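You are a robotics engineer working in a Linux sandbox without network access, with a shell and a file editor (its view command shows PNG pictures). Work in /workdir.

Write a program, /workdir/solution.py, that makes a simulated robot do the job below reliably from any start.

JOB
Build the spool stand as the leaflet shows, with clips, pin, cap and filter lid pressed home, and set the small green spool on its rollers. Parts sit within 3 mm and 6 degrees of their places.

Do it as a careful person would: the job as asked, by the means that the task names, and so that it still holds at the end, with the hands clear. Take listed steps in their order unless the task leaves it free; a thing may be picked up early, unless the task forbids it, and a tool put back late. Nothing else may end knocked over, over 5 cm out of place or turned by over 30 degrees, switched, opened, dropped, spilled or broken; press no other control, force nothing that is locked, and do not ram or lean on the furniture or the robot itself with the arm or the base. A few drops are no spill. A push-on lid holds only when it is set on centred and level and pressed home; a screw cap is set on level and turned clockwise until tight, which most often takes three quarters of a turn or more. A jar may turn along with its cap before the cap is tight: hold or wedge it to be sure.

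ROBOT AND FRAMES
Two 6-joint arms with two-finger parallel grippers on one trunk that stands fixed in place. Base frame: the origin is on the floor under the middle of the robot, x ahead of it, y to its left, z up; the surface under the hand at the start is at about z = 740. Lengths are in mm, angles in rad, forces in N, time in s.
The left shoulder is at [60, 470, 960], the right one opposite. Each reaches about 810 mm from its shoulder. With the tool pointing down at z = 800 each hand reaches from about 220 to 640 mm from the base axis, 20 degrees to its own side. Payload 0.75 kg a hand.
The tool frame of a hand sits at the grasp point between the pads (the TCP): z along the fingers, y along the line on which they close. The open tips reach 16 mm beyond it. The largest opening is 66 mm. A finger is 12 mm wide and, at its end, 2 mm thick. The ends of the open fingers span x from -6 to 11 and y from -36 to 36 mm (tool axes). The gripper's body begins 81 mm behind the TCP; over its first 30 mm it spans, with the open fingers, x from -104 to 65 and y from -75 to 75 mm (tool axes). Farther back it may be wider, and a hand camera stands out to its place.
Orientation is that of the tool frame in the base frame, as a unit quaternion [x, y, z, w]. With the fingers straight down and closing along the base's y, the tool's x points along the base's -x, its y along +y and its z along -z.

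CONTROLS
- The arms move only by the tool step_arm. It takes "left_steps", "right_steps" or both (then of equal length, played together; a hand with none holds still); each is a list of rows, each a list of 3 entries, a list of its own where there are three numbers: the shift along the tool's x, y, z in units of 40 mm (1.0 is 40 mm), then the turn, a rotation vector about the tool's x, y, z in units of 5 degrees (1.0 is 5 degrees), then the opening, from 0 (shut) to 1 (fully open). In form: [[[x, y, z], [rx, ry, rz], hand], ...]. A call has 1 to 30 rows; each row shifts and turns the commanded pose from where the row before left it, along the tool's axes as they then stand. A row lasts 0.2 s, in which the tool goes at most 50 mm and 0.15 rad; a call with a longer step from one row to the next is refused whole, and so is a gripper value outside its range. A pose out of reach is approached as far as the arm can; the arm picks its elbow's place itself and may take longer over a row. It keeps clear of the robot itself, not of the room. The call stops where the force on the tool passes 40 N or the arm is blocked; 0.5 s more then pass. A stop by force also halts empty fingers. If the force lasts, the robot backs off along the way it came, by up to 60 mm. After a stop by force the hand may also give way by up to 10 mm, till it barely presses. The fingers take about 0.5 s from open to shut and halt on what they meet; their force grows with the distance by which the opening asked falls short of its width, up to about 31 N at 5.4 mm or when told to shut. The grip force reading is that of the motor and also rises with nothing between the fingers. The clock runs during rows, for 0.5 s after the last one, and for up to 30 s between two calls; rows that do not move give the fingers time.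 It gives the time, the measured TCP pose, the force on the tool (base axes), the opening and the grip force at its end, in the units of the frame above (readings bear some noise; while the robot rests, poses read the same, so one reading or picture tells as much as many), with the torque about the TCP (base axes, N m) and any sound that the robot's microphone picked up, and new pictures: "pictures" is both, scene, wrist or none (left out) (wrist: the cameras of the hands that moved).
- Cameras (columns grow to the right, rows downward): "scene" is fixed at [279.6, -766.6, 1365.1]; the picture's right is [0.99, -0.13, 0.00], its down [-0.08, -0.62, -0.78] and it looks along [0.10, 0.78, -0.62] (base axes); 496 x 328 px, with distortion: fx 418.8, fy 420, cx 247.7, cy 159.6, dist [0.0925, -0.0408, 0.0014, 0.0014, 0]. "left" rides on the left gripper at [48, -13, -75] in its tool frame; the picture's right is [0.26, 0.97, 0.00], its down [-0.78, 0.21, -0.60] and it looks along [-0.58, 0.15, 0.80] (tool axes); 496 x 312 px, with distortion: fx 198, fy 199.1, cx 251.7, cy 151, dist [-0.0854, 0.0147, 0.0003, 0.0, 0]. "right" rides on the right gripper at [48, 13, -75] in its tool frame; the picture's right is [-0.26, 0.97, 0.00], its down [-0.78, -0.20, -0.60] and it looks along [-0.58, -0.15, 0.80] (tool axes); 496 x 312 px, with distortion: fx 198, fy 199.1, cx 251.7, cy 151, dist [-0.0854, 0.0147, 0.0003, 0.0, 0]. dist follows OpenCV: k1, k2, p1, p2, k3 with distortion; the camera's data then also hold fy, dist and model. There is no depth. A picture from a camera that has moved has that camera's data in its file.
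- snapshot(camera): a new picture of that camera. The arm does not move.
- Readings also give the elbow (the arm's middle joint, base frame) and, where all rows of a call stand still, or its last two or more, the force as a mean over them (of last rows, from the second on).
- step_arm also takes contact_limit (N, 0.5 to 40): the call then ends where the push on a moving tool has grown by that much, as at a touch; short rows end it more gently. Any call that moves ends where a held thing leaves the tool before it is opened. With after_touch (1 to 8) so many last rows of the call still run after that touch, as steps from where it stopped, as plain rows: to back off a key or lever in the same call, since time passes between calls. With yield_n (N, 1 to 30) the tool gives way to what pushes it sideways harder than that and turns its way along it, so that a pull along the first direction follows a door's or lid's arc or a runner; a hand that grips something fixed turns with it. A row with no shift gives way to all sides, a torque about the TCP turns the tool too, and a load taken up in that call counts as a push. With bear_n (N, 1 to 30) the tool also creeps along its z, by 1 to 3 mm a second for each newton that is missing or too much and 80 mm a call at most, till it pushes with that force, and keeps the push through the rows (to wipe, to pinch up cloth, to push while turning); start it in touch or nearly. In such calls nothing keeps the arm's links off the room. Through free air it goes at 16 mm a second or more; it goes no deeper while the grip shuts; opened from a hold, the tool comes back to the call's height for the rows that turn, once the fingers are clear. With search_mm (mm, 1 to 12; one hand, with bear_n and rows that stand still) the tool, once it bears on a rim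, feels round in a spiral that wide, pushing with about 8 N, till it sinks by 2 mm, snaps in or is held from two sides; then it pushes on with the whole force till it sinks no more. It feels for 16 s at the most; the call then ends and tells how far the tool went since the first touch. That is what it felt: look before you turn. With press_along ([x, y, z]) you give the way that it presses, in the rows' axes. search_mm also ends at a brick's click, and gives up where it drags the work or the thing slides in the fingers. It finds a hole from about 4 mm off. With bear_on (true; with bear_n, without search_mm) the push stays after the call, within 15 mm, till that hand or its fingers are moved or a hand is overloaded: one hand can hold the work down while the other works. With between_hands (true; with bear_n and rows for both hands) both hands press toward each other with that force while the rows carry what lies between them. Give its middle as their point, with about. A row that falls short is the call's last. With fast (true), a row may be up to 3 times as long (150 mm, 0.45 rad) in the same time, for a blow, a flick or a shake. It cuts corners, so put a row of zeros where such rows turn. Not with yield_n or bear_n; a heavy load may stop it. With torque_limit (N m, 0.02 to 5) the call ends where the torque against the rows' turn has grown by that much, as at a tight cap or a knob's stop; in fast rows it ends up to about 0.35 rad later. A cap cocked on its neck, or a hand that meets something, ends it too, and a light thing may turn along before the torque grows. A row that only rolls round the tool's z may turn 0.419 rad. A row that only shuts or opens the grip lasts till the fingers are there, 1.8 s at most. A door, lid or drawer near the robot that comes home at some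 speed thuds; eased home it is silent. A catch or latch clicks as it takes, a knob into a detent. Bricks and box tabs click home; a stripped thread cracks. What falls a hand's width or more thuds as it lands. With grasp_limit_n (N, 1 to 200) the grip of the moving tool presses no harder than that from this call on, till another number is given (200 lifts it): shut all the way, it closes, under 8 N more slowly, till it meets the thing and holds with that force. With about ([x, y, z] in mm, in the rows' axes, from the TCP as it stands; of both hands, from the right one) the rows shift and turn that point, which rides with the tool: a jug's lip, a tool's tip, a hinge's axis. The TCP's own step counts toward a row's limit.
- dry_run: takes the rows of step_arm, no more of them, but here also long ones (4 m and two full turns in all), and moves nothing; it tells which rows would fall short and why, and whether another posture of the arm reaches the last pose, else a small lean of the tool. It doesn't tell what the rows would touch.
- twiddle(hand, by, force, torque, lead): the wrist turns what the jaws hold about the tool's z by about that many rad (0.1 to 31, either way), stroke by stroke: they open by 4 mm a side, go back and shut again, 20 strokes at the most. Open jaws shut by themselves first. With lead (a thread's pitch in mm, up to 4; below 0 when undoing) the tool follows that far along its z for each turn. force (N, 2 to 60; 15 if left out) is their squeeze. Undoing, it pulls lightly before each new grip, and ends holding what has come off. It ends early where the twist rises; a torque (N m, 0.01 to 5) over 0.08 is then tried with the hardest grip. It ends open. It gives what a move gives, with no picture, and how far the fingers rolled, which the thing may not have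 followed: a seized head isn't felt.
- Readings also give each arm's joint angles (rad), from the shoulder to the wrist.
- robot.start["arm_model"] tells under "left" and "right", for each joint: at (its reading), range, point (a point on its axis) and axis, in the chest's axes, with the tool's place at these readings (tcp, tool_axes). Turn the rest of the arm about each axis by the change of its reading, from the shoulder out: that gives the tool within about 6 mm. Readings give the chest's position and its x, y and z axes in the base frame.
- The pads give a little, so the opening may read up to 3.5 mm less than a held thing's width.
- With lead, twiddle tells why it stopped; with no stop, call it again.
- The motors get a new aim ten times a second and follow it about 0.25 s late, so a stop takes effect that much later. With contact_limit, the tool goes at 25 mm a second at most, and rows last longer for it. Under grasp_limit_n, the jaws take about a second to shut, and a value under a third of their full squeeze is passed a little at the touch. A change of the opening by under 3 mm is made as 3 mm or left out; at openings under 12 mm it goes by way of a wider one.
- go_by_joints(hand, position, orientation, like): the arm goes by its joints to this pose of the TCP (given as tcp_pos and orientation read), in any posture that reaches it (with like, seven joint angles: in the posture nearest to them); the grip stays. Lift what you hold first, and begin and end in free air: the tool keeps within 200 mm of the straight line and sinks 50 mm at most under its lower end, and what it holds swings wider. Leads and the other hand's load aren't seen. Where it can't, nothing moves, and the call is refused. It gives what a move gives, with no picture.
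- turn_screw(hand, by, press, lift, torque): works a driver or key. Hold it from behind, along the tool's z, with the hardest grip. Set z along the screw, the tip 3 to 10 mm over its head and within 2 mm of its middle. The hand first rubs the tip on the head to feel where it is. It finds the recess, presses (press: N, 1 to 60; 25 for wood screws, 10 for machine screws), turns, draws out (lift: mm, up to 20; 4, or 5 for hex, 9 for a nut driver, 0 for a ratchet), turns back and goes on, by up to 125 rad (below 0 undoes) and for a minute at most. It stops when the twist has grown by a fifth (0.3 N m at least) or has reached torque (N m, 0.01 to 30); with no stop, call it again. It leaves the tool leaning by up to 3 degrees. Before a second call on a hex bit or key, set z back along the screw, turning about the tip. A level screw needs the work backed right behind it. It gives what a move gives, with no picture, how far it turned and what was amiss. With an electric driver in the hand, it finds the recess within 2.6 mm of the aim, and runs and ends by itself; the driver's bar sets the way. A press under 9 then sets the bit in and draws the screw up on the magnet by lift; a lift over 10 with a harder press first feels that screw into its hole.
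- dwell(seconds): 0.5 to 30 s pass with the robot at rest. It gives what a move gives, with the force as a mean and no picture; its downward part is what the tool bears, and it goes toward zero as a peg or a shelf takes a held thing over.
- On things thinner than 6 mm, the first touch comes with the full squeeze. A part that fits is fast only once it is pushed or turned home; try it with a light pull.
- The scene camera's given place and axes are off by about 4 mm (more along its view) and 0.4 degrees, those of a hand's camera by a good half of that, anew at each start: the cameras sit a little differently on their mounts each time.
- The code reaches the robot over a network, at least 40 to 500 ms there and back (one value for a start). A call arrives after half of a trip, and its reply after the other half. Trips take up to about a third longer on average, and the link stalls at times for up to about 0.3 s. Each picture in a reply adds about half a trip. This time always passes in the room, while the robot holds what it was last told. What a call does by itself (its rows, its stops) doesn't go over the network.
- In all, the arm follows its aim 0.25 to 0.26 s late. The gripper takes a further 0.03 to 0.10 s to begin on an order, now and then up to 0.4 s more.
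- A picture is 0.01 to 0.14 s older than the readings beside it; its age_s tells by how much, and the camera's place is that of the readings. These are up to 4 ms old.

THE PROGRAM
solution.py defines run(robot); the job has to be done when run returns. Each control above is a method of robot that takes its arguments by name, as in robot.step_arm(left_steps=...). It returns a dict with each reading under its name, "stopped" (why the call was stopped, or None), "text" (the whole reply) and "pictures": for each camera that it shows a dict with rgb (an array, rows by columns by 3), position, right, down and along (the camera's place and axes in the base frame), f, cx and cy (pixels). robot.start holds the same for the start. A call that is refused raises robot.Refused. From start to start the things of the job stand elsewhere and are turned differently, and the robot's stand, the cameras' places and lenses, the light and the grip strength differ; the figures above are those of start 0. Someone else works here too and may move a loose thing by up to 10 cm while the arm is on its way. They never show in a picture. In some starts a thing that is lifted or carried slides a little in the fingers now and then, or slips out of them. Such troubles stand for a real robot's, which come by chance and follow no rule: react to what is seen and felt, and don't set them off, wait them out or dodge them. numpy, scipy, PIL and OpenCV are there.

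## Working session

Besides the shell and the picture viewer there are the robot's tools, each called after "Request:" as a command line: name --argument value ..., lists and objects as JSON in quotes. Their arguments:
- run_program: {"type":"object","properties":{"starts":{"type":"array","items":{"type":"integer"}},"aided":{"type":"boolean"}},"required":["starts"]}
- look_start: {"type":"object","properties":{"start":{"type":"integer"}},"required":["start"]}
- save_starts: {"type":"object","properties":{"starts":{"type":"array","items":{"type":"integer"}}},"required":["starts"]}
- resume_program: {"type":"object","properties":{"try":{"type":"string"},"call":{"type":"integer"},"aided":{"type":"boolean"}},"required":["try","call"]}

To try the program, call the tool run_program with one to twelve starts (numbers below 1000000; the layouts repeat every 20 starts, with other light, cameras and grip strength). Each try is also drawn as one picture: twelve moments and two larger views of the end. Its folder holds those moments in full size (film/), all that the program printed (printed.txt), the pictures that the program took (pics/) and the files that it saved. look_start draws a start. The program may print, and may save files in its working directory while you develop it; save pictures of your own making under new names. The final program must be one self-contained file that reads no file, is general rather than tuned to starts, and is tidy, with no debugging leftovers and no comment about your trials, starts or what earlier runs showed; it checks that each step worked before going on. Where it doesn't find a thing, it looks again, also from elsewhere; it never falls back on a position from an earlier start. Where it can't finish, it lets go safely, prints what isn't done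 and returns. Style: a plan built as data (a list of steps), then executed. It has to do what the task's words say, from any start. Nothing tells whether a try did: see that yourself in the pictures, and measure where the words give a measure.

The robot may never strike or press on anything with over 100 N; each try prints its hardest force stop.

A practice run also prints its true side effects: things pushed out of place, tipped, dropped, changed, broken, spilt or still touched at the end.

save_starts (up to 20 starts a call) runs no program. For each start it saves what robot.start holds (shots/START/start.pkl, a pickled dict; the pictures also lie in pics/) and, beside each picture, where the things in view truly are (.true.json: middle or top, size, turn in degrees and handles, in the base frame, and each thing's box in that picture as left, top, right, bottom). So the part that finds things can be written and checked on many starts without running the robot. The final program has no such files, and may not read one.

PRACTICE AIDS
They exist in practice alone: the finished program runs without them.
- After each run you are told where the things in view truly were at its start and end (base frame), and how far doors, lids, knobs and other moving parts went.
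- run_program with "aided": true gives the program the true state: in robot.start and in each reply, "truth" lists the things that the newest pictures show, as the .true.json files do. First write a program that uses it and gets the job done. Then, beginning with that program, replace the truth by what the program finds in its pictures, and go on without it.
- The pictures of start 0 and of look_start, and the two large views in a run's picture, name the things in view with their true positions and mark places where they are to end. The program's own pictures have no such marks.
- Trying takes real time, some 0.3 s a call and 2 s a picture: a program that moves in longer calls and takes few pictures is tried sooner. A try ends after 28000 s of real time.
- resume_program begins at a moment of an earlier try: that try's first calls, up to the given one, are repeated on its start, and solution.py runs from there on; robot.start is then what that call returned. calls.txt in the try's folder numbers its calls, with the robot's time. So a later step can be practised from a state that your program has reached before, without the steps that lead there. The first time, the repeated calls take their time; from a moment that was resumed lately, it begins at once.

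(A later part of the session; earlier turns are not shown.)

```bash
cd /workdir && cat src/h_hand* src/k_plan* src/z_main*
```

```text
# ---------------------------------------------------------------- hands

FULL_OPENING = 66.0
OFFSET_SIGMA = np.array([0.8, 0.8, 0.8, 2.5, 2.5, 3.0]) * DEG
SLACK_SIGMA = np.array([0.6, 0.8, 0.8, 2.5, 2.5, 2.5]) * 1e-3
DRAG = np.array([[0, -16, -4, 0, -2, -2], [4, 12.5, 6.5, 0, 0, 3]]).T * 1e-3
STIFFNESS = np.array([70, 280, 280, 33, 110, 15]) * 1e3
DRAG_NOISE = np.array([1.0, 2.0, 3.0, 3.0, 4.0, 3.0]) * 1e-3


class Hand:
    """One arm: its readings, its estimated true pose, and moves that allow for the joints' friction."""
    carrier = None

    def __init__(self, robot, side, belief):
        self.robot, self.side, self.belief = robot, side, belief
        self.offsets, self.slack = Angles(np.zeros(6)), Angles(np.zeros(6))
        belief.reset(self.offsets, OFFSET_SIGMA)
        belief.reset(self.slack, SLACK_SIGMA)
        self.joints, self.mount, self.cast_colour = None, None, None
        self.fingers = [Body((name, side), np.eye(4), self) for name in ("tip", "blade") for side in (1, -1)]
        self.snapped = self.lost = False
        self.take(robot.start)
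        self.command, self.grip, self.adrift = self.reading, FULL_OPENING, True
        self.drag, self.drag_cov = DRAG.copy(), np.tile(np.diag([4e-3, 1e-3]) ** 2, (6, 1, 1))
        self.mount = inverse(self.reading) @ self.view.reported
        self.cast_colour = self.view.cast_colour
        self.camera = Body(None, self.mount, self)
        belief.reset(self.camera, spread(3.0, 0.35))

    @property
    def pose(self):
        return tool_pose(self.side, self.joints + self.offsets.value + self.slack.value)

    @property
    def position(self):
        return self.pose[:3, 3]

    def held_up(self, goal):
        """Whether the tool bears on something above this pose."""
        return self.force[2] > 7 and self.position[2] > goal[2, 3] + 1

    def twists(self):
        twists = joint_twists(self.side, self.joints + self.offsets.value)
        return [(self.offsets, twists), (self.slack, twists)]

    def take(self, reply):
        """Takes in the readings and the picture of a reply."""
        self.reply = reply  # dev
        self.view = None
        self.snapped |= "snap" in reply.get("text", "").partition("heard:")[2].partition("\n")[0]
        self.lost |= "left the tool" in reply.get("text", "")
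        self.opening = reply[self.side + "_opening"]
        self.force = np.array(reply.get(self.side + "_mean force", reply[self.side + "_contact_force"]))
        for finger in self.fingers:
            finger.value = shift(y=finger.kind[1] * self.opening / 2)
        turn = Rotation.from_quat(reply[self.side + "_orientation"]).as_matrix()
        if self.side in (reply.get("pictures") or {}):
            self.view = View(reply["pictures"][self.side], self.cast_colour)
            if self.mount is not None:
                turn = (self.view.reported @ inverse(self.mount))[:3, :3]
        self.reading = pose(reply[self.side + "_tcp_pos"], turn)
        before, self.joints = self.joints, joints_for(self.side, self.reading)
        if before is not None:
            kept = np.exp(-np.linalg.norm(self.joints - before) / 0.25)
            self.slack.value = self.slack.value * kept
            self.belief.fade(self.slack, kept)
            self.belief.doubt(self.slack, SLACK_SIGMA * np.sqrt(1 - kept ** 2))
        return reply

    def aim(self, goal):
        """The joint readings at which the tool truly has this pose."""
        return joints_for(self.side, goal) - self.offsets.value - self.slack.value

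    def send(self, commands, look=False, **options):
        """Plays commanded poses as rows, one pose each."""
        for first in range(0, len(commands), 30):
            rows, played = [], [self.command] + commands[first:first + 30]
            for last, command in zip(played, played[1:]):
                step = inverse(last) @ command
                rows.append([list(step[:3, 3] / 40), list(rotvec(step) / DEG / 5), self.grip / FULL_OPENING])
            pictures = {"pictures": "wrist"} if look and first + 30 >= len(commands) else {}
            reply = self.take(self.robot.step_arm(**{self.side + "_steps": rows}, **pictures, **options))
            self.command = played[-1]
            if reply["stopped"] or "out of reach" in reply["text"]:
                self.command = min((nudge(a, gap(a, b) * t) for a, b in zip(played, played[1:])
                                    for t in np.linspace(0, 1, 21)),
                                   key=lambda T: np.linalg.norm(T[:3, 3] - self.reading[:3, 3]))
                if "measured one" in reply["text"]:
                    self.command = self.resting_command()
                self.drag_cov[:, 0, 0] += 5e-3 ** 2
                self.adrift = True
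                return False
        return True

    def resting_command(self, swing=0.0):
        """The command under which the arm, on its way down, would come to rest where it is; the first joint may lag."""
        return tool_pose(self.side, self.joints + self.drag[:, 0] + np.r_[swing, 0.7 * self.drag[1:3, 1], 0, 0, 0])

    def path(self, start, goal, speed):
        """Poses that take the wrist straight to a goal, rolling the way round that it allows."""
        a, b = joints_for(self.side, start), joints_for(self.side, goal)
        roll = (b[0] - a[0]) - (b[5] - a[5]) - (b[3] * np.cos(b[4]) - a[3] * np.cos(a[4]))
        roll += wrap(heading(goal) - heading(start) - roll)
        start, goal = start @ shift(z=-HAND_LENGTH), goal @ shift(z=-HAND_LENGTH)
        step = gap(start, pose(goal[:3, 3], (spin(Z, -roll) @ goal)[:3, :3]))
        count = int(max(np.linalg.norm(step[:3]), 300 * np.hypot(roll, np.linalg.norm(step[3:]))) / (0.2 * speed)) + 1
        return [nudge(nudge(start, step * t), np.r_[0, 0, 0, 0, 0, roll * t]) @ shift(z=HAND_LENGTH)
                for t in np.arange(1, count + 1) / count]

    def go(self, *goals, speed=150.0, look=False, free=True, push=0.0):
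        """Moves through true tool poses, leading each joint by as much as its friction holds it back."""
        start, joints, commands, way = self.pose, self.joints, [], np.zeros(6)
        give = np.r_[-Z, np.cross(self.position, -Z)] @ joint_twists(self.side, joints) * push / STIFFNESS
        for goal in goals:
            for T in self.path(start, goal, speed):
                aim = self.aim(T)
                way, joints = np.clip(0.5 * way + (aim - joints) / 1e-3, -1, 1), aim
                way[0] /= 1 + min(4, ((aim[0] - self.joints[0]) / 0.03) ** 2)
                commands += self.bridge(commands[-1] if commands else self.command,
                                        tool_pose(self.side, aim + give + self.drag[:, 0] + way * self.drag[:, 1]))
            start = goal
        before = self.joints
        arrived = self.send(commands + commands[-1:], look)
        if arrived and free and not push and not self.held_up(goals[-1]):
            self.learn_drag(way, np.abs(self.joints - before).max())
        return arrived

    @staticmethod
    def bridge(last, command):
        """The command, in as many rows as its distance from the last one asks for."""
        step = gap(last, command)
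        count = int(max(np.linalg.norm(step[:3]) / 48, np.linalg.norm(step[3:]) / 0.145)) + 1
        return [nudge(last, step * (k + 1) / count) for k in range(count)]

    def learn_drag(self, way, travel):
        """Updates each joint's sag and friction from how far it came to rest behind its command."""
        behind = joints_for(self.side, self.command) - self.joints
        for drag, cov, lag, sign, noise in zip(self.drag, self.drag_cov, behind, way, DRAG_NOISE):
            cov += np.diag([(0.015 * travel) ** 2 + (0.6 * noise) ** 2, (0.001 * travel) ** 2])
            slope = np.array([1.0, sign])
            gain = cov @ slope / (slope @ cov @ slope + noise ** 2)
            drag += gain * (lag - slope @ drag)
            cov -= np.outer(gain, slope @ cov)

    def settle(self, goal, within, tries=4, look=False):
        """Goes to a pose and corrects until the readings put the tool near enough to it."""
        for _ in range(tries):
            self.go(goal, speed=80.0)
            if (np.abs(gap(self.pose, goal)[:3]) < within).all() or self.held_up(goal):
                break
        if look:
            self.snapshot()

    def feel_round(self, width):
        """Bears lightly down and spirals till the load sinks in; the force then tells how far aside the command lies."""
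        self.send([self.command] * 2, bear_n=3, search_mm=width, press_along=list(-self.pose[2, :3]))
        self.send([self.command] * 6)
        twist = np.cross(self.position - shoulder(self.side), self.force)[2]
        self.command, self.adrift = self.resting_command(-twist / STIFFNESS[0]), True

    def resync(self):
        """In free air: makes the robot's commanded pose a known one again."""
        if not self.adrift:
            return
        with suppress(self.robot.Refused):
            self.take(self.robot.go_by_joints(hand=self.side, position=list(self.command[:3, 3]),
                                              orientation=list(Rotation.from_matrix(self.command[:3, :3]).as_quat())))
            self.adrift = False

    def snapshot(self):
        self.send([self.command], look=True)

    def set_grip(self, opening, look=False):
        """Moves the fingers, with no lead left on the joints, so that the arm does not creep meanwhile."""
        self.grip = float(np.clip(opening, 0, FULL_OPENING))
        if not opening:
            self.snapped = self.lost = False
        for _ in range(2):
            still = tool_pose(self.side, self.joints + self.drag[:, 0])
            if self.send(self.bridge(self.command, still) + [still] * 2, look):
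                break


# ---------------------------------------------------------------- the plan

TIPS = np.array([5.4, 0.0, 15.3])


def hold(point, yaw, lean=0.0):
    """The tool's pose with the middle of its finger tips at a point."""
    return shift(*point) @ downward(yaw, lean) @ shift(*-TIPS)


@dataclass
class Grip:
    """A way to hold a part: its width there, how high the finger tips stay, and the tool's angles in degrees.

    The tips may be shifted along the part's x, and go deeper along the tool's z; the fingers open wider by room.
    """
    width: float
    tips: float
    yaws: tuple = range(0, 360, 20)
    shifts: tuple = (0,)
    price: float = 0.0
    leans: tuple = range(-10, 41, 5)
    rolls: tuple = (0,)
    deeper: float = 0.0
    room: float = 22.0

    @property
    def opening(self):
        return min(self.width + self.room, FULL_OPENING)

    def fills(self, hand):
        return not hand.lost and 0.65 * self.width - 1 < hand.opening < self.width + 2.5

    def holds(self):
        """Poses of the tool in the part's frame, each with a price."""
        return [(spin(Y, roll * DEG) @ hold((x, 0, self.tips), yaw * DEG, lean * DEG) @ shift(z=self.deeper),
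                 self.price + 0.1 * abs(lean) + 0.3 * abs(x))
                for yaw in self.yaws for lean in self.leans for x in self.shifts for roll in self.rolls]


@dataclass
class Part:
    """A kind of part: the side on which it is laid out, its grips, and how it may be rolled in its seat.

    Once toppled, it is put in with one of the steep grips; the flat ones serve to lay it out for that.
    """
    kind: str
    side: str
    grips: list
    steep_grips: list = ()
    flat_grips: list = ()
    rolls: tuple = (0,)
    stored_as: str = None

    @property
    def kinds(self):
        return self.kind, self.stored_as

    def seats(self, place):
        """The equivalent poses of the part in its place on the base."""
        return [flat(*place, yaw * DEG) @ spin(Y, roll * DEG)
                for yaw in range(0, 360, SYMMETRY.get(self.kind, 20)) for roll in self.rolls]


LENGTHWISE, CROSSWISE, ALL_ROUND = (0, 180), (90, 270), range(0, 360, 15)
STEEP, FLAT = range(-55, -24, 5), (-110, -100, -90, -80, -70, 70, 80, 90, 100, 110)
CHEEK = Part("cheek", "left", [Grip(7.6, 33, LENGTHWISE, (0, -12, 12))],
             [Grip(7.1, 41, CROSSWISE, both(46), leans=STEEP, room=6)],
             [Grip(52, 0, CROSSWISE, (-26,), leans=FLAT, rolls=(90,), deeper=2, room=14),
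              Grip(7.1, 42, CROSSWISE, both(46), price=10, leans=FLAT, deeper=2, room=6)])
ROLLER = Part("roller", "left", [Grip(22, -6, CROSSWISE)], rolls=range(-30, 31, 5))
CLIP = Part("clip", "right", [Grip(14, 13.5, LENGTHWISE), Grip(17.6, 17, CROSSWISE, price=12)])
POT = Part("pot", "right", [Grip(30, 20)])
WAD = Part("wad", "right", [Grip(22, 21)])
LID = Part("lid", "right", [Grip(36, 5)])
PIN = Part("pin", "right", [Grip(8, 17)], stored_as="holder")
PULLEY = Part("pulley", "right", [Grip(32, 2.5)])
CAP = Part("cap", "right", [Grip(16, 4.5)])
SPOOL = Part("spool", "left", [Grip(45, 30, LENGTHWISE)],
             [Grip(52, 0, CROSSWISE, (44,), leans=(-90, -80, 80, 90), rolls=ALL_ROUND[::2], deeper=-7, room=14)],
             rolls=ALL_ROUND)


@dataclass(eq=False)
class Step:
    """One part and its place on the base, with heights above that place.

    At its mouth it first meets its seat, and at fall it is let go. From tight on it has to be pressed: with up to
    press newtons while it is held, and then with up to tamp from above. With a slant (degrees), one corner goes first;
    with seek, the hand feels round that far for a narrow mouth. A seat with play has to be met within so many mm.
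    """
    name: str
    part: Part
    place: tuple
    mouth: float
    tight: float = 0.0
    press: float = 0.0
    tamp: float = 0.0
    fall: float = 0.0
    slant: float = 0.0
    seek: float = 0.0
    within: float = 0.0
    rides_on: str = None

    @property
    def end(self):
        return self.tight + self.fall


PLAN = [
    *[Step("cheek in its slot", CHEEK, (CRADLE_X, y, -14), 18.3, slant=5) for y in both(SLOT_Y)],
    *[Step("roller in its notches", ROLLER, (CRADLE_X + x, 0, 20.7), 31) for x in both(NOTCH_X)],
    *[Step("clip over an axle", CLIP, (CRADLE_X + x, y, 26), 12, tight=3, press=26, rides_on="cheek")
      for x in both(NOTCH_X) for y in both(SLOT_Y)],
    Step("filter pot in its hole", POT, (POT_X, 0, -14), 14),
    Step("wad in the pot", WAD, (POT_X, 0, -4), 24, fall=6),
    Step("lid on the pot", LID, (POT_X, 0, 14), 6, tight=0.5, press=14, tamp=32, seek=3),
    Step("pin in its hole", PIN, (PIN_X, 0, -14), 14, tight=6.5, press=14, tamp=32, seek=3),
    Step("pulley on the pin", PULLEY, (PIN_X, 0, 0), 26, fall=3, seek=3),
    Step("cap on the pin", CAP, (PIN_X, 0, 15.5), 10, tight=5, press=14, tamp=32),
    Step("spool on the rollers", SPOOL, (CRADLE_X, 0, 92.2), 22, within=1.5),
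]

KIT = Counter(step.part.kind for step in PLAN)

# Where a hand looks: x and y (toward its own side), the camera's height, and its swing in degrees.
SURVEY = [(420, 0, 300, 0), (420, 0, 220, 40), (400, 0, 200, -35),
          (430, 300, 260, 0), (460, 300, 250, 40), (430, 300, 240, -40)]
SEARCH = [(x, y, 230, swing) for swing in (15, -35) for x in (340, 490) for y in (0, 150, 300, 450)]


# ---------------------------------------------------------------- the job

ATTEMPTS = 8


def carry_out(shop, step, needed):
    """Does one step of the plan, in several attempts if need be."""
    part, near = step.part, np.array([400.0, 0.6 * shoulder(step.part.side)[1]])
    for attempt in range(1, ATTEMPTS + 1):
        fitting = Fitting(shop, step, attempt)
        try:
            shop.find_base(part.side)
            shop.search(part.side, near, partial(shop.knows, needed, part.kinds))
            candidates = shop.loose(*part.kinds)[:needed]
            if not candidates:
                raise Trouble("the part is nowhere to be seen")
            ready = [body for body in candidates if body.upright or not part.flat_grips or body is shop.laid_out]
            if not ready:
                fitting = LayingOut(shop, step, attempt)
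                fitting.run(candidates)
                fitting, ready = Fitting(shop, step, attempt), [shop.laid_out]
            return fitting.run(ready)
        except Trouble as trouble:
            print(f"{step.name}, attempt {attempt}: {trouble}")
            if fitting.body is None or attempt == ATTEMPTS:
                raise
            near = fitting.body.position[:2]
            shop.review(fitting.hand, near)


def due(shop, undone):
    """The steps for the leaflet's next kind of part, the seat farthest from the shoulder first."""
    return sorted((step for step in undone if step.part is undone[0].part),
                  key=lambda step: -np.linalg.norm(carry(shop.base.pose, step.place) - shoulder(step.part.side)))


def run(robot):
    robot = Tap(robot)  # dev
    shop, undone = Shop(robot), list(PLAN)
    try:
        for side in ("right", "left"):
            shop.look_around(side, SURVEY)
        log(' '.join('%s%s' % (b.kind, b.position[:2]) for b in shop.sight.bodies))  # dev
        shop.position_base()
        while undone:
            dump(shop, 'ck%03d.pkl' % robot.calls)  # dev
            steps = due(shop, undone)
            carry_out(shop, steps[0], len(steps))
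            undone.remove(steps[0])
    except (Trouble, robot.Refused) as trouble:
        print(f"Giving up: {trouble}. Not done: {', '.join(step.name for step in undone)}.")
    else:
        print("The spool stand is built and the spool is on its rollers.")
    for hand in shop.hands.values():
        with suppress(robot.Refused):
            shop.park(hand)
    finish(shop)  # dev
```

```bash
cd /workdir && cat src/l_shop* src/i_sight* 
```

```text
# ---------------------------------------------------------------- the workshop

FAMILIES = (("cheek",), ("roller",), ("spool",), ("clip",), ("pot", "lid"), ("wad", "cap"), ("pulley",), ("holder",))
OTHER = {"left": "right", "right": "left"}
CRUISE_Z, ABOVE_ALL_Z = 950.0, 912.0
COMFORT_REACH, ELBOW_ROOM, TRUNK_X = 585.0, 185.0, 210.0
NUDGED = spread((4, 4, 0), (0, 0, 4))
STRAYED = spread((4, 4, 2), (0.5, 0.5, 4))
BASE_HOLDS = [((POT_X, 32.3 * side, -11), yaw, 50.0) for side in (1, -1) for yaw in (0, np.pi)] + [
    ((94.2, 0, -11), yaw, 66.0) for yaw in both(np.pi / 2)]


class Trouble(Exception):
    """Something went wrong that a fresh attempt may mend."""


def lattice(*extents):
    return np.stack(np.meshgrid(*[np.linspace(a, b, 2 + int((b - a) / 14)) for a, b in extents]), -1).reshape(-1, 3)


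GRIPPER_BODY = np.vstack([lattice((-17, 17), (-75, 75), (-100, -81)), lattice((20, 65), (-24, 24), (-90, -68)),
                          lattice((-104, 25), (-28, 28), (-140, -103))])
FINGER_SKIN = np.vstack([FINGER_TIP + t * (FINGER_WAIST - FINGER_TIP) for t in np.linspace(0, 1, 9)] + [FINGER_ROOT])


def hand_points(opening):
    return np.vstack([GRIPPER_BODY] + [(FINGER_SKIN + (0, opening / 2, 0)) * (1, side, 1) for side in (1, -1)])


def overhang(T):
    """How far the gripper reaches past the work, toward the leaflet that leans back behind it."""
    return max(0.0, (carry(T, GRIPPER_BODY) @ (1, 0, -0.3)).max() + 0.3 * TABLE_Z - 590)


def raised(T, height):
    return shift(z=height) @ T


def drawn_back(T, distance):
    return T @ shift(z=-distance)


def lifted(side, T, height):
    """The pose at this height above another, drawn in toward the shoulder if it would be out of reach."""
    T = raised(T, max(0.0, height - T[2, 3]))
    wrist = T[:3, 3] - HAND_LENGTH * T[:3, 2] - shoulder(side)
    level = np.sqrt(max(594.0 ** 2 - wrist[2] ** 2, 0.0))
    return shift(*(wrist[:2] * min(0.0, level / np.linalg.norm(wrist[:2]) - 1))) @ T


def bearing(side, point):
    away = point - shoulder(side)
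    return np.arctan2(away[1], away[0])


def viewpoint(hand, target, height, swing, least_lean=-10):
    """A tool pose whose camera looks at a point from this height, swung aside from the shoulder's line of sight."""
    for lean in np.arange(least_lean, 41, 5) * DEG:
        camera = downward(bearing(hand.side, target) + swing, lean) @ hand.camera.value
        camera[:3, 3] = target + camera[:3, 2] * height / camera[2, 2]
        if within_reach(hand.side, camera @ inverse(hand.camera.value)):
            return camera @ inverse(hand.camera.value)
    return None


def lean_needed(side, places, point, yaws):
    """The least lean (degrees) that brings a point of the base within reach, leaning along one of these yaws."""
    away = spots(places, np.array([point]))[:, 0] - shoulder(side)[:2]
    far = np.linalg.norm(away, axis=1)
    along = far if yaws is None else np.max(
        [away[:, 0] * np.cos(places[:, 2] + yaw) + away[:, 1] * np.sin(places[:, 2] + yaw) for yaw in yaws], 0)
    room = COMFORT_REACH ** 2 - far ** 2 + along ** 2
    needed = np.where(room > 0, along - np.sqrt(np.abs(room)), HAND_LENGTH)
    return np.arcsin(np.clip(needed / HAND_LENGTH, 0, 1)) / DEG


def awkwardness(places):
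    along, square = (0, np.pi), np.arange(4) * np.pi / 2
    leans = np.array([lean_needed("left", places, (CRADLE_X, y), along) for y in both(SLOT_Y)]
                     + [lean_needed("left", places, (CRADLE_X + x, 0), None) for x in both(NOTCH_X)]
                     + [lean_needed("right", places, (CRADLE_X + x, y), square) for x in both(NOTCH_X) for y in both(SLOT_Y)]
                     + [lean_needed("right", places, (x, 0), None) for x in (POT_X, PIN_X)])
    return leans.max(0) + 0.4 * leans.mean(0)


class Shop:
    """The two hands and what they know of the table."""

    def __init__(self, robot):
        self.belief, self.ground = Belief(), Ground()
        self.hands = {side: Hand(robot, side, self.belief) for side in OTHER}
        self.sight = Sight(self.belief, self.hands.values())
        self.base, self.base_found = Body("base", flat(420, 0, DECK_Z)), False
        self.working, self.laid_out, self.seats = None, None, {}
        for hand in self.hands.values():
            self.sight.calibrate_camera(hand)

    def use(self, side):
        """The hand of this side, once the other one is out of its way."""
        if self.working != side:
            self.park(self.hands[OTHER[side]])
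            self.working = side
        return self.hands[side]

    def park(self, hand):
        self.travel(hand, shift(330, 0.8 * shoulder(hand.side)[1], 1000) @ downward(0), CRUISE_Z)

    def loose(self, *kinds):
        """The parts of these kinds that are not built in yet, those that were seen most often first."""
        bodies = [body for body in self.sight.bodies if body.kind in kinds and body not in self.seats]
        return sorted(bodies, key=lambda body: -body.sightings)

    def loads(self, hand):
        return [body for body in self.sight.bodies if body.carrier is hand]

    def travel(self, hand, goal, height, look=False):
        """Goes up, across and down to a pose, at this height or as much higher as the things in the way need."""
        for height in height + np.arange(8) * 20:
            ways = [lifted(hand.side, hand.pose, height), lifted(hand.side, goal, height)]
            if min(self.clearance(hand, T, hand.grip) for T in hand.path(*ways, 130.0)) > 22:
                break
        if hand.adrift:
            hand.go(ways.pop(0), speed=200.0, free=False)
            hand.resync()
        return hand.go(*ways, goal, speed=200.0, look=look)

    def clearance(self, hand, T, opening, ignored=None):
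        """How near the hand and its load come to any known thing in this pose."""
        loads = [body for body in self.loads(hand) if body is not ignored]
        points = carry(T, np.vstack([hand_points(opening)] + [
            carry(load.value, lattice(*zip(load.shape.low, load.shape.high))) for load in loads]))
        near = [body for body in self.sight.bodies if body not in loads + [ignored]
                and np.linalg.norm(body.position - T[:3, 3]) < 170 + body.shape.radius]
        return min([solid.distance(carry(inverse(body.pose), points)).min()
                    for body in near for solid in body.shape.solids if not solid.cut] + [50.0])

    def look_at(self, hand, target, height, swing):
        """Takes a picture of a point of the table, from above the spool's height if that might stand anywhere."""
        lowest = TABLE_Z if self.sight.of_kind("spool") else ABOVE_ALL_Z
        self.use(hand.side)
        for height in height + np.arange(6) * 20:
            T = viewpoint(hand, np.array([*target, TRAY_Z]), height, swing * DEG)
            if T is not None and T[2, 3] > lowest and self.clearance(hand, T, hand.grip) > 25:
                return self.travel(hand, T, min(T[2, 3], CRUISE_Z), look=True)
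        return False

    def watch(self, hand):
        """Has the other hand look at the base and this hand's load, and withdraw again; tells whether it saw the base."""
        other, target = self.hands[OTHER[hand.side]], np.r_[hand.position[:2], DECK_Z + 40]
        arm, along = KDTree(arm_points(hand.side, hand.pose)), heading(self.base.pose) - bearing(other.side, target)
        swings = sorted(np.arange(-75, 76, 15) * DEG, key=lambda swing: abs(wrap(swing - along, np.pi)))
        for T in filter(np.any, (viewpoint(other, target, height, swing, 15) for swing in swings for height in (180, 210))):
            points = arm_points(other.side, T)
            if arm.query(points)[0].min() > ELBOW_ROOM and points[-6:, 0].min() > TRUNK_X and not overhang(T):
                other.grip = FULL_OPENING
                self.travel(other, T, T[2, 3], look=True)
                seen = self.sight.track(other, self.base, SHOVED) or self.sight.relocate(other, self.base)
                log('watch', seen, '%.0f %.2f' % (wrap(heading(T) - heading(self.base.pose), np.pi) / DEG, self.sight.worth), notes(other)); shot(self, other, 'watch', True)  # dev
                for load in self.loads(hand) * seen:
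                    self.belief.doubt(load, spread(0.3, 0.3))
                    self.sight.track(other, load)
                self.park(other)
                return seen
        log('nowatch')  # dev
        return False

    def take_stock(self, hand):
        """Brings what is known of the loose things up to date with the hand's picture."""
        if self.base_found:
            self.sight.track(hand, self.base, SHOVED, recalibrate=True)
        else:
            self.base_found = self.sight.relocate(hand, self.base)
        for body in self.sight.bodies:
            if body.carrier is None and body is not self.base and np.linalg.norm(body.position - hand.position) < 330:
                drift = SHOVED if body.kind == "spool" else STRAYED
                if not self.sight.track(hand, body, drift) and self.sight.missing(hand, body):
                    self.forget(body)
        for family in FAMILIES:
            self.discover(hand, family)
        self.sight.mask_whole_fingers(hand)
        self.ground.add(hand, self.base if self.base_found else None)
        shot(self, hand, 'stock')  # dev

    def discover(self, hand, family):
        """Takes in new parts of one colour. Where one kind seems too many, its look-alikes are told apart afresh."""
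        for kind in family if len(family) > 1 else ():
            for body in self.loose(kind) if len(self.sight.of_kind(kind)) > KIT[kind] else ():
                self.forget(body)
        built = Counter(body.kind for body in self.seats)
        kinds = [kind for kind in family if built[kind] < max(KIT[kind], 1)]
        if kinds:
            self.sight.discover(hand, kinds)

    def forget(self, body):
        log('forget', body.kind, body.position)  # dev
        self.belief.drop(body)
        self.seats.pop(body, None)

    def knows(self, count, kinds):
        """Whether so many loose parts are known; one that may have fallen anyhow needs a second sighting."""
        return count <= sum(body.sightings > 0 or body.kind not in self.sight.fallen for body in self.loose(*kinds))

    def review(self, hand, place):
        """Has a fresh look at what is around a place."""
        if self.look_at(hand, place, 220, 0):
            self.take_stock(hand)

    def look_around(self, side, views, until=lambda: False):
        """Looks from one viewpoint after another, unless what is sought is known."""
        sign = 1 if side == "left" else -1
        for x, y, height, swing in views:
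            if not until() and self.look_at(self.hands[side], (x, sign * y), height, sign * swing):
                self.take_stock(self.hands[side])

    def search(self, side, near, found):
        """Looks for something with this hand, around a place first, and then with the other hand."""
        for side in (side, OTHER[side]):
            x, y = near[0], near[1] * (1 if side == "left" else -1)
            views = sorted(SURVEY + SEARCH, key=lambda view: np.hypot(view[0] - x, view[1] - y))
            self.look_around(side, [(x, y, 220, swing) for swing in (40, -40, 0) if y > -120] + views, found)
        return found()

    def find_base(self, side):
        if not self.search(side, self.base.position, lambda: self.base_found):
            raise Trouble("the base is nowhere to be seen")

    def see_base(self, hand):
        """Tracks the base in the newest picture, or else from farther off; tells whether that picture served."""
        if self.sight.track(hand, self.base, SHOVED):
            return True
        log('base unseen %.2f' % self.sight.worth); shot(self, hand, 'nobase', True)  # dev
        if not (self.loads(hand) and self.watch(hand)):
            self.base_found = False
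            self.find_base(OTHER[hand.side] if self.loads(hand) else hand.side)
        return False

    def place_of_base(self):
        return np.r_[self.base.position[:2], heading(self.base.pose)]

    def best_base_hold(self, route):
        """The hand and hold that take the base farthest along its route."""
        options = []
        for side in self.hands:
            for point, yaw, opening in BASE_HOLDS:
                outer = np.array([point[:2]]) + unit(np.array([point[0] - POT_X, point[1]])) * (opening / 2 + 4)
                room = self.ground.room_at(spots(route, outer))[:, 0]
                for lean in np.arange(-20, 31, 10) * DEG:
                    grip, count = hold(point, yaw, lean), 0
                    tools = [flat(x, y, DECK_Z, turn) @ grip for x, y, turn in route]
                    if not within_reach(side, raised(tools[0], 50)) or room[0] < 3:
                        continue
                    while (count < len(route) and within_reach(side, tools[count]) and room[count] > 1 and
                           abs(joints_for(side, tools[count])[5] - joints_for(side, tools[max(count - 1, 0)])[5]) < 1):
                        count += 1
                    options.append((count - 0.1 * abs(lean) / DEG, count, side, grip, opening))
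        return max(options, key=lambda option: option[0], default=(0, 0, None, None, 0))[1:]

    def position_base(self):
        """Slides the base over the bare table to where both hands reach all its seats with ease."""
        worthwhile = 4
        for _ in range(8):
            self.find_base("right")
            self.ground.draw()
            route = self.ground.route(self.place_of_base(), awkwardness)
            now, then = awkwardness(route[[0, -1]])
            count, side, grip, opening = self.best_base_hold(route)
            log('route', len(route), route[0] * (1, 1, 1 / DEG), route[-1] * (1, 1, 1 / DEG), '%.0f -> %.0f' % (now, then), count, side)  # dev
            if now < then + worthwhile or count < 2:
                return
            hand = self.use(side)
            if self.grasp_base(hand, grip, opening):
                try:
                    self.drag_base(hand, route[:count])
                finally:
                    hand.set_grip(opening)
                hand.go(raised(hand.pose, 60), look=True, free=False)
                if self.see_base(hand):
                    self.take_stock(hand)
                worthwhile += 2

    def grasp_base(self, hand, grip, opening):
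        """Grips the base between its pot hole and its rim, unless it has been moved meanwhile."""
        hand.grip, expected = opening, self.base.pose
        self.travel(hand, raised(expected @ grip, 50), 880.0, look=True)
        for _ in range(4):
            if not self.see_base(hand) or np.abs(gap(expected, self.base.pose) / NUDGED.clip(1e-2)).max() > 3:
                return False
            above = raised(self.base.pose @ grip, 22)
            if (np.abs(gap(hand.pose, above)[:3]) < (1.5, 1.5, 4)).all():
                break
            hand.settle(above, (1.5, 1.5, 4), look=True)
        hand.go(self.base.pose @ grip, speed=60, free=False)
< truncated lines 293-307 >
..._ in range(3):
            behind = gap(hand.pose, tools[-1]) * (1, 1, 0, 0, 0, 1)
            if moving and np.linalg.norm(behind[:2]) > 4:
                lead += 0.8 * behind
                moving = hand.go(nudge(tools[-1], lead), speed=40, free=False)
                log('slid', fmt(gap(hand.pose, tools[-1])), hand.force)  # dev
        T = hand.pose @ inverse(grip)
        log('slid', fmt(gap(T, flat(*route[-1, :2], DECK_Z, route[-1, 2]))), hand.force, notes(hand))  # dev
        self.base.value = flat(T[0, 3], T[1, 3], DECK_Z, heading(T))
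        self.belief.doubt(self.base, spread((6, 6, 0), (0, 0, 4)))
        hand.go(hand.pose, free=False)


# ---------------------------------------------------------------- seeing

RESTING = spread((25, 25, 0.3), (0.2, 0.2, 10))
FALLEN = spread((25, 25, 7), (3, 3, 10))
SHOVED = spread((25, 25, 0), (0, 0, 10))
PINCH = np.array([5.4, 0.0, 7.0])
SLIPS = [(0.8, 0.3, 0), *[(1, 0.5, way * swing) for swing in (10, 20, 32, 45) for way in (1, -1)], (4, 0.5, 0), (10, 6, 0)]
LEANS = [np.array([np.cos(a), np.sin(a), 0]) * lean * DEG for lean in (10, 20) for a in np.arange(10) * 36 * DEG]
LEAST_AGREEMENT = {"base": 0.8, "holder": 0.6, "pin": 0.6}
LEAST_MERIT = {"holder": 0.3}
FARTHEST_MOVE, GREATEST_SURPRISE = 160.0, 45.0
WORK_ZONE = np.array([[230, -620], [680, 680]])


class Sight:
    """Finds things in the hands' pictures, and refines their poses together with the arms' calibration."""

    def __init__(self, belief, hands):
        self.belief, self.vacated, self.fallen = belief, [], set()
        self.fingers = [finger for hand in hands for finger in hand.fingers]
        self.worth = 0  # dev

    @property
    def bodies(self):
        return [member for member in self.belief.members if isinstance(member, Body) and member.kind]

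    def of_kind(self, kind):
        return [body for body in self.bodies if body.kind == kind]

    def placed(self, hand, first):
        """All shapes in the camera's frame, that of the given body first."""
        to_camera = inverse(hand.camera.pose)
        others = [body for body in self.bodies + self.fingers if body is not first]
        return [(body.shape, to_camera @ body.pose) for body in [first] + others]

    @staticmethod
    def mask_fingers(hand, parts=(FINGER_ROOT,)):
        hand.view.hidden[:] = 0
        for tip in hand.fingers[:2]:
            for points in parts:
                corners = carry(inverse(hand.camera.value) @ tip.value, points * (1, tip.kind[1], 1))
                hand.view.hide(corners[ConvexHull(points).simplices], 2)

    def mask_whole_fingers(self, hand):
        self.mask_fingers(hand, (FINGER_ROOT, np.vstack([FINGER_TIP, FINGER_WAIST])))

    def solve(self, hand, sightings, rounds, scale):
        """Gauss-Newton steps on what the picture shows; returns the information about all estimates."""
        for _ in range(rounds):
            matrix, pull = self.prior.copy(), -self.prior @ self.moved
            for body, edges in sightings:
                miss, slopes = edges.misses(hand.view, inverse(hand.camera.pose) @ body.pose)
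                weight = edges.strength / (1 + (miss / scale) ** 2) / max(0.6, scale) ** 2
                slopes = np.c_[slopes, edges.outward]
                H, g = slopes.T @ (slopes * weight[:, None]), slopes.T @ (weight * miss)
                bloom = H[:6, 6] / (H[6, 6] + 0.35 ** -2)
                A = self.belief.slopes(hand.camera, body)
                matrix += A.T @ (H[:6, :6] - np.outer(bloom, H[6, :6])) @ A
                pull += A.T @ (g[:6] - bloom * g[6])
            step = np.linalg.solve(matrix, pull)
            self.belief.correct(step)
            self.moved += step
        return matrix

    def fit(self, hand, patches, reach):
        """Pulls bodies onto their patches and then onto their edges; returns how well the worst one agrees."""
        self.prior, self.moved = np.linalg.inv(self.belief.cov), np.zeros(len(self.belief.cov))
        sightings = [(body, Edges(np.tile(patch.point, (2, 1)), np.eye(2), np.zeros(2), strength=np.full(2, 8.0),
                                  found=np.tile(patch.pixel, (2, 1)))) for body, patch in patches.items() if patch]
        matrix = self.solve(hand, sightings, 3, 6.0)
        for reach in [*np.geomspace(reach, 2, 1 + round(1.5 * np.log2(reach / 2))), 2]:
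            sightings = []
            for body in patches:
                placed = self.placed(hand, body)
                sightings.append((body, visible_edges(hand.view, placed, 0)))
                if len(sightings[-1][1].points) < 8:
                    return 0.0
                sightings[-1][1].search(hand.view, placed[0][1], reach)
            matrix = self.solve(hand, sightings, 3, 0.22 * reach)
        cov = np.linalg.inv(matrix)
        self.belief.cov = (cov + cov.T) / 2
        if self.moved @ self.prior @ self.moved > GREATEST_SURPRISE:
            return 0.0
        return min(edges.agreement(hand.view, inverse(hand.camera.pose) @ body.pose) for body, edges in sightings)

    def blur(self, hand, body):
        """How uncertain the place of a body in the picture is, in pixels."""
        middle = carry(inverse(hand.camera.pose) @ body.pose, body.shape.middle)
        slopes = np.c_[np.eye(3), -skew(middle)] @ self.belief.slopes(hand.camera, body)
        across = (np.eye(3) - np.outer(unit(middle), unit(middle))) @ slopes
        return np.sqrt(np.trace(across @ self.belief.cov @ across.T)) * hand.view.focal[0] / max(middle[2], 30)

    def calibrate_camera(self, hand):
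        """Places the camera on the hand by the tips of the empty fingers; tells whether they showed clearly."""
        self.mask_fingers(hand)
        saved = self.belief.save()
        patches = {tip: match_patch(hand.view, self.placed(hand, tip), 0, 16) for tip in hand.fingers[:2]}
        if all(patches.values()) and self.fit(hand, patches, 5) > 0.75:
            return True
        self.belief.restore(saved)
        return False

    def track(self, hand, body, drift=None, recalibrate=False):
        """Refines a body by the newest picture; tells whether it was seen.

        Where that explains the picture better, the body may have drifted, or the arm's calibration be wrong.
        """
        doubts = [{}] + [{body: drift}] * (drift is not None)
        doubts += [{hand.offsets: OFFSET_SIGMA, **{b: SHOVED / 3 for b in self.bodies if b.carrier is None}}] * recalibrate
        return self.best_fit(hand, body, [(body.value, doubt) for doubt in doubts])

    def track_load(self, hand, body):
        """Tracks a held part, which may have slid or swung between the pads."""
        guesses = [(body.value, {})]
        for slide, aside, swing in SLIPS:
            T = shift(*PINCH) @ spin(Y, swing * DEG) @ shift(*-PINCH) @ body.value
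            swung = np.r_[np.cross(Y, T[:3, 3] - PINCH), Y] * 5 * DEG
            sunk = np.r_[hand.pose[2, :3] * (slide, 0, slide), 0, 0, 0]
            guesses.append((T, {body: np.vstack([np.diag(spread((aside, 0.1, aside), 0.3)), swung, sunk])}))
        return self.best_fit(hand, body, guesses)

    def track_seated(self, hand, body, seat, height, play):
        """Tracks a part that has been left at about this height over its seat, where it may also stand higher or lean."""
        def standing(height, lean=0 * Z):
            return nudge(seat, np.r_[height * Z, lean]), {body: play}

        upright = [standing(height), standing(height + 5), (body.value, {body: spread(3, 5)})]
        return self.best_fit(hand, body, upright) or self.best_fit(hand, body, [standing(10, lean) for lean in LEANS])

    def best_fit(self, hand, body, guesses):
        """Fits a body from each guess (pose and doubts) in turn; a later one has to agree clearly better."""
        self.worth = 0  # dev
        if hand.view is None:
            return False
        self.mask_fingers(hand)
        saved = best = self.belief.save()
        needed, expected = LEAST_AGREEMENT.get(body.kind, 0.5), self.edge_count(hand, body)
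        for body.value, doubts in guesses:
            for member, sigma in doubts.items():
                self.belief.doubt(member, sigma)
            agreement = self.follow(hand, body) * min(1.0, 1.2 * self.edge_count(hand, body) / expected)
            if agreement > needed:
                best, needed = self.belief.save(), agreement + 0.08
                self.worth = agreement  # dev
                if hand.offsets in doubts: log('recalibrated %.2f' % agreement)  # dev
            self.belief.restore(saved)
            if needed > 0.95:
                break
        self.belief.restore(best)
        body.sightings += best is not saved
        return best is not saved

    def edge_count(self, hand, body):
        return 1 + len(visible_edges(hand.view, self.placed(hand, body), 0).points)

    def follow(self, hand, body):
        """Fits a body from where it is believed to be; the base's edges count even where shade hides its colour."""
        blur = self.blur(hand, body)
        patch = match_patch(hand.view, self.placed(hand, body), 0, min(3 * blur + 4, 60))
        if patch.overlap > 0.3 and patch.area > 25:
            return self.fit(hand, {body: patch if blur > 2.5 else None}, np.clip(2 * blur + 2, 3, patch.reach))
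        return self.fit(hand, {body: None}, min(2 * blur + 3, 10)) if body.kind == "base" and patch else 0.0

    def missing(self, hand, body):
        """Whether the picture plainly shows that a body is not where it is believed to be."""
        if hand.view is None:
            return False
        self.mask_whole_fingers(hand)
        patch = match_patch(hand.view, self.placed(hand, body), 0, min(3 * self.blur(hand, body) + 4, 30))
        return patch.area > 60 and patch.share > 0.6 and patch.overlap < 0.25

    def crowded(self, body):
        """Whether a body stands where another one is, or a supposed holder where the tray has held another part."""
        taken = [(other.position, 28 if body.kind == "holder" else 14) for other in self.bodies
                 if other is not body and other.carrier is not body] + self.vacated * (body.kind == "holder")
        return any(np.linalg.norm((place - body.position)[:2]) < radius for place, radius in taken)

    def blobs(self, hand, kind):
        """Middle, area and some rays of each blob in the picture that has this kind's colour; steel shows by shade."""
        self.mask_whole_fingers(hand)
        colour = SHAPES[kind].colour.replace("steel", "black")
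        mask = np.uint8((hand.view.labels == COLOUR[colour]) & (hand.view.hidden == 0))
        _, blobs, stats, middles = cv2.connectedComponentsWithStats(
            cv2.morphologyEx(mask, cv2.MORPH_OPEN, np.ones((2 if colour == "black" else 3,) * 2)))
        for blob in 1 + np.argsort(-stats[1:, 4])[:30]:
            area = stats[blob, 4]
            yield middles[blob], area, hand.view.rays(np.argwhere(blobs == blob)[::1 + area // 100, ::-1])

    def discover(self, hand, kinds):
        """Takes in the things of these kinds, all of one colour, that show in the picture and are not known yet."""
        for pixel, area, rays in self.blobs(hand, kinds[0]):
            to_camera = inverse(hand.camera.pose)
            _, _, owner, colour = cast([(body.shape, to_camera @ body.pose) for body in self.bodies], rays)
            explained = colour == COLOUR[SHAPES[kinds[0]].colour] if self.fallen & set(kinds) else owner >= 0
            if explained.mean() < 0.3:
                self.locate(hand, [Body(kind, np.eye(4)) for kind in kinds], pixel, area)

    def relocate(self, hand, body):
        """Seeks a body all over the picture; tells whether it was found."""
        return any(self.locate(hand, [body], pixel, area) for pixel, area, _ in self.blobs(hand, body.kind))

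    def locate(self, hand, bodies, pixel, area):
        """Places whichever of the bodies best explains a blob; tells whether any of them does."""
        saved = best = self.belief.save()
        most, before = LEAST_MERIT.get(bodies[0].kind, 0.5), bodies[0].position
        for body in bodies:
            fallen = body.kind in self.fallen
            for body.value, patch in [guess for attitude in [np.eye(4)] + TOPPLED.get(body.kind, []) * fallen
                                      for guess in self.guesses(hand, body, attitude, pixel, area)]:
                self.belief.reset(body, FALLEN if fallen else RESTING)
                agreement = self.fit(hand, {body: patch}, patch.reach)
                patch = match_patch(hand.view, self.placed(hand, body), 0, 1)
                if (agreement > LEAST_AGREEMENT.get(body.kind, 0.5) and agreement * patch.overlap > most
                        and patch.share > 0.5 and not self.crowded(body)
                        and not (body.sightings and np.linalg.norm(body.position - before) > FARTHEST_MOVE)):
                    most, best = agreement * patch.overlap, self.belief.save()
                    found = body.kind, body.position, '%.2f %.2f' % (agreement, patch.overlap)  # dev
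                self.belief.restore(saved)
        self.belief.restore(best)
        if best is not saved: log('found', *found)  # dev
        return best is not saved

    def guesses(self, hand, body, attitude, pixel, area):
        """The likeliest poses in which a body, resting in this attitude, could make a blob of colour."""
        kind, shape, view, camera = body.kind, body.shape, hand.view, hand.camera.pose
        height = (TABLE_Z if kind == "base" else TRAY_Z) - carry(attitude, shape.corners)[:, 2].min()
        bulk = carry(attitude, shape.solids[0].at[2, 3] * Z)
        ray = camera[:3, :3] @ view.rays(pixel)
        distance = (height + bulk[2] - camera[2, 3]) / min(ray[2], -1e-3)
        x, y, _ = camera[:3, 3] + ray * distance
        radius = shape.radius * view.focal[0] / distance
        in_zone = (WORK_ZONE[0] < (x, y)).all() and ((x, y) < WORK_ZONE[1]).all()
        if not (in_zone and 0.03 < area / radius ** 2 < 8 and distance < (600 if kind == "base" else 380)):
            return []
        if kind == "holder":
            ring = pixel + 1.1 * radius * np.array([[np.cos(a), np.sin(a)] for a in np.arange(40) * 9 * DEG])
            disc = view.read(view.labels, pixel + np.linspace(0, 1.1, 12)[:, None, None] * (ring - pixel))
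            if (np.mean(view.shows(ring) & (view.read(view.labels, ring) == COLOUR["grey"])) < 0.7
                    or np.mean(disc > COLOUR["wood"]) > 0.02):
                return []
        guesses = []
        for yaw in range(0, 360 if tilt(attitude) else SYMMETRY.get(kind, 1), 30 if kind == "clip" else 15):
            body.value = flat(x, y, height, yaw * DEG) @ shift(*-bulk[:2]) @ attitude
            guesses.append((body.value, match_patch(view, self.placed(hand, body), 0, 4 + 0.5 * radius)))
        guesses.sort(key=lambda guess: -guess[1].overlap)
        return [guess for guess in guesses[:4 if kind == "base" or tilt(attitude) else 2] if guess[1].overlap > 0.3]
```

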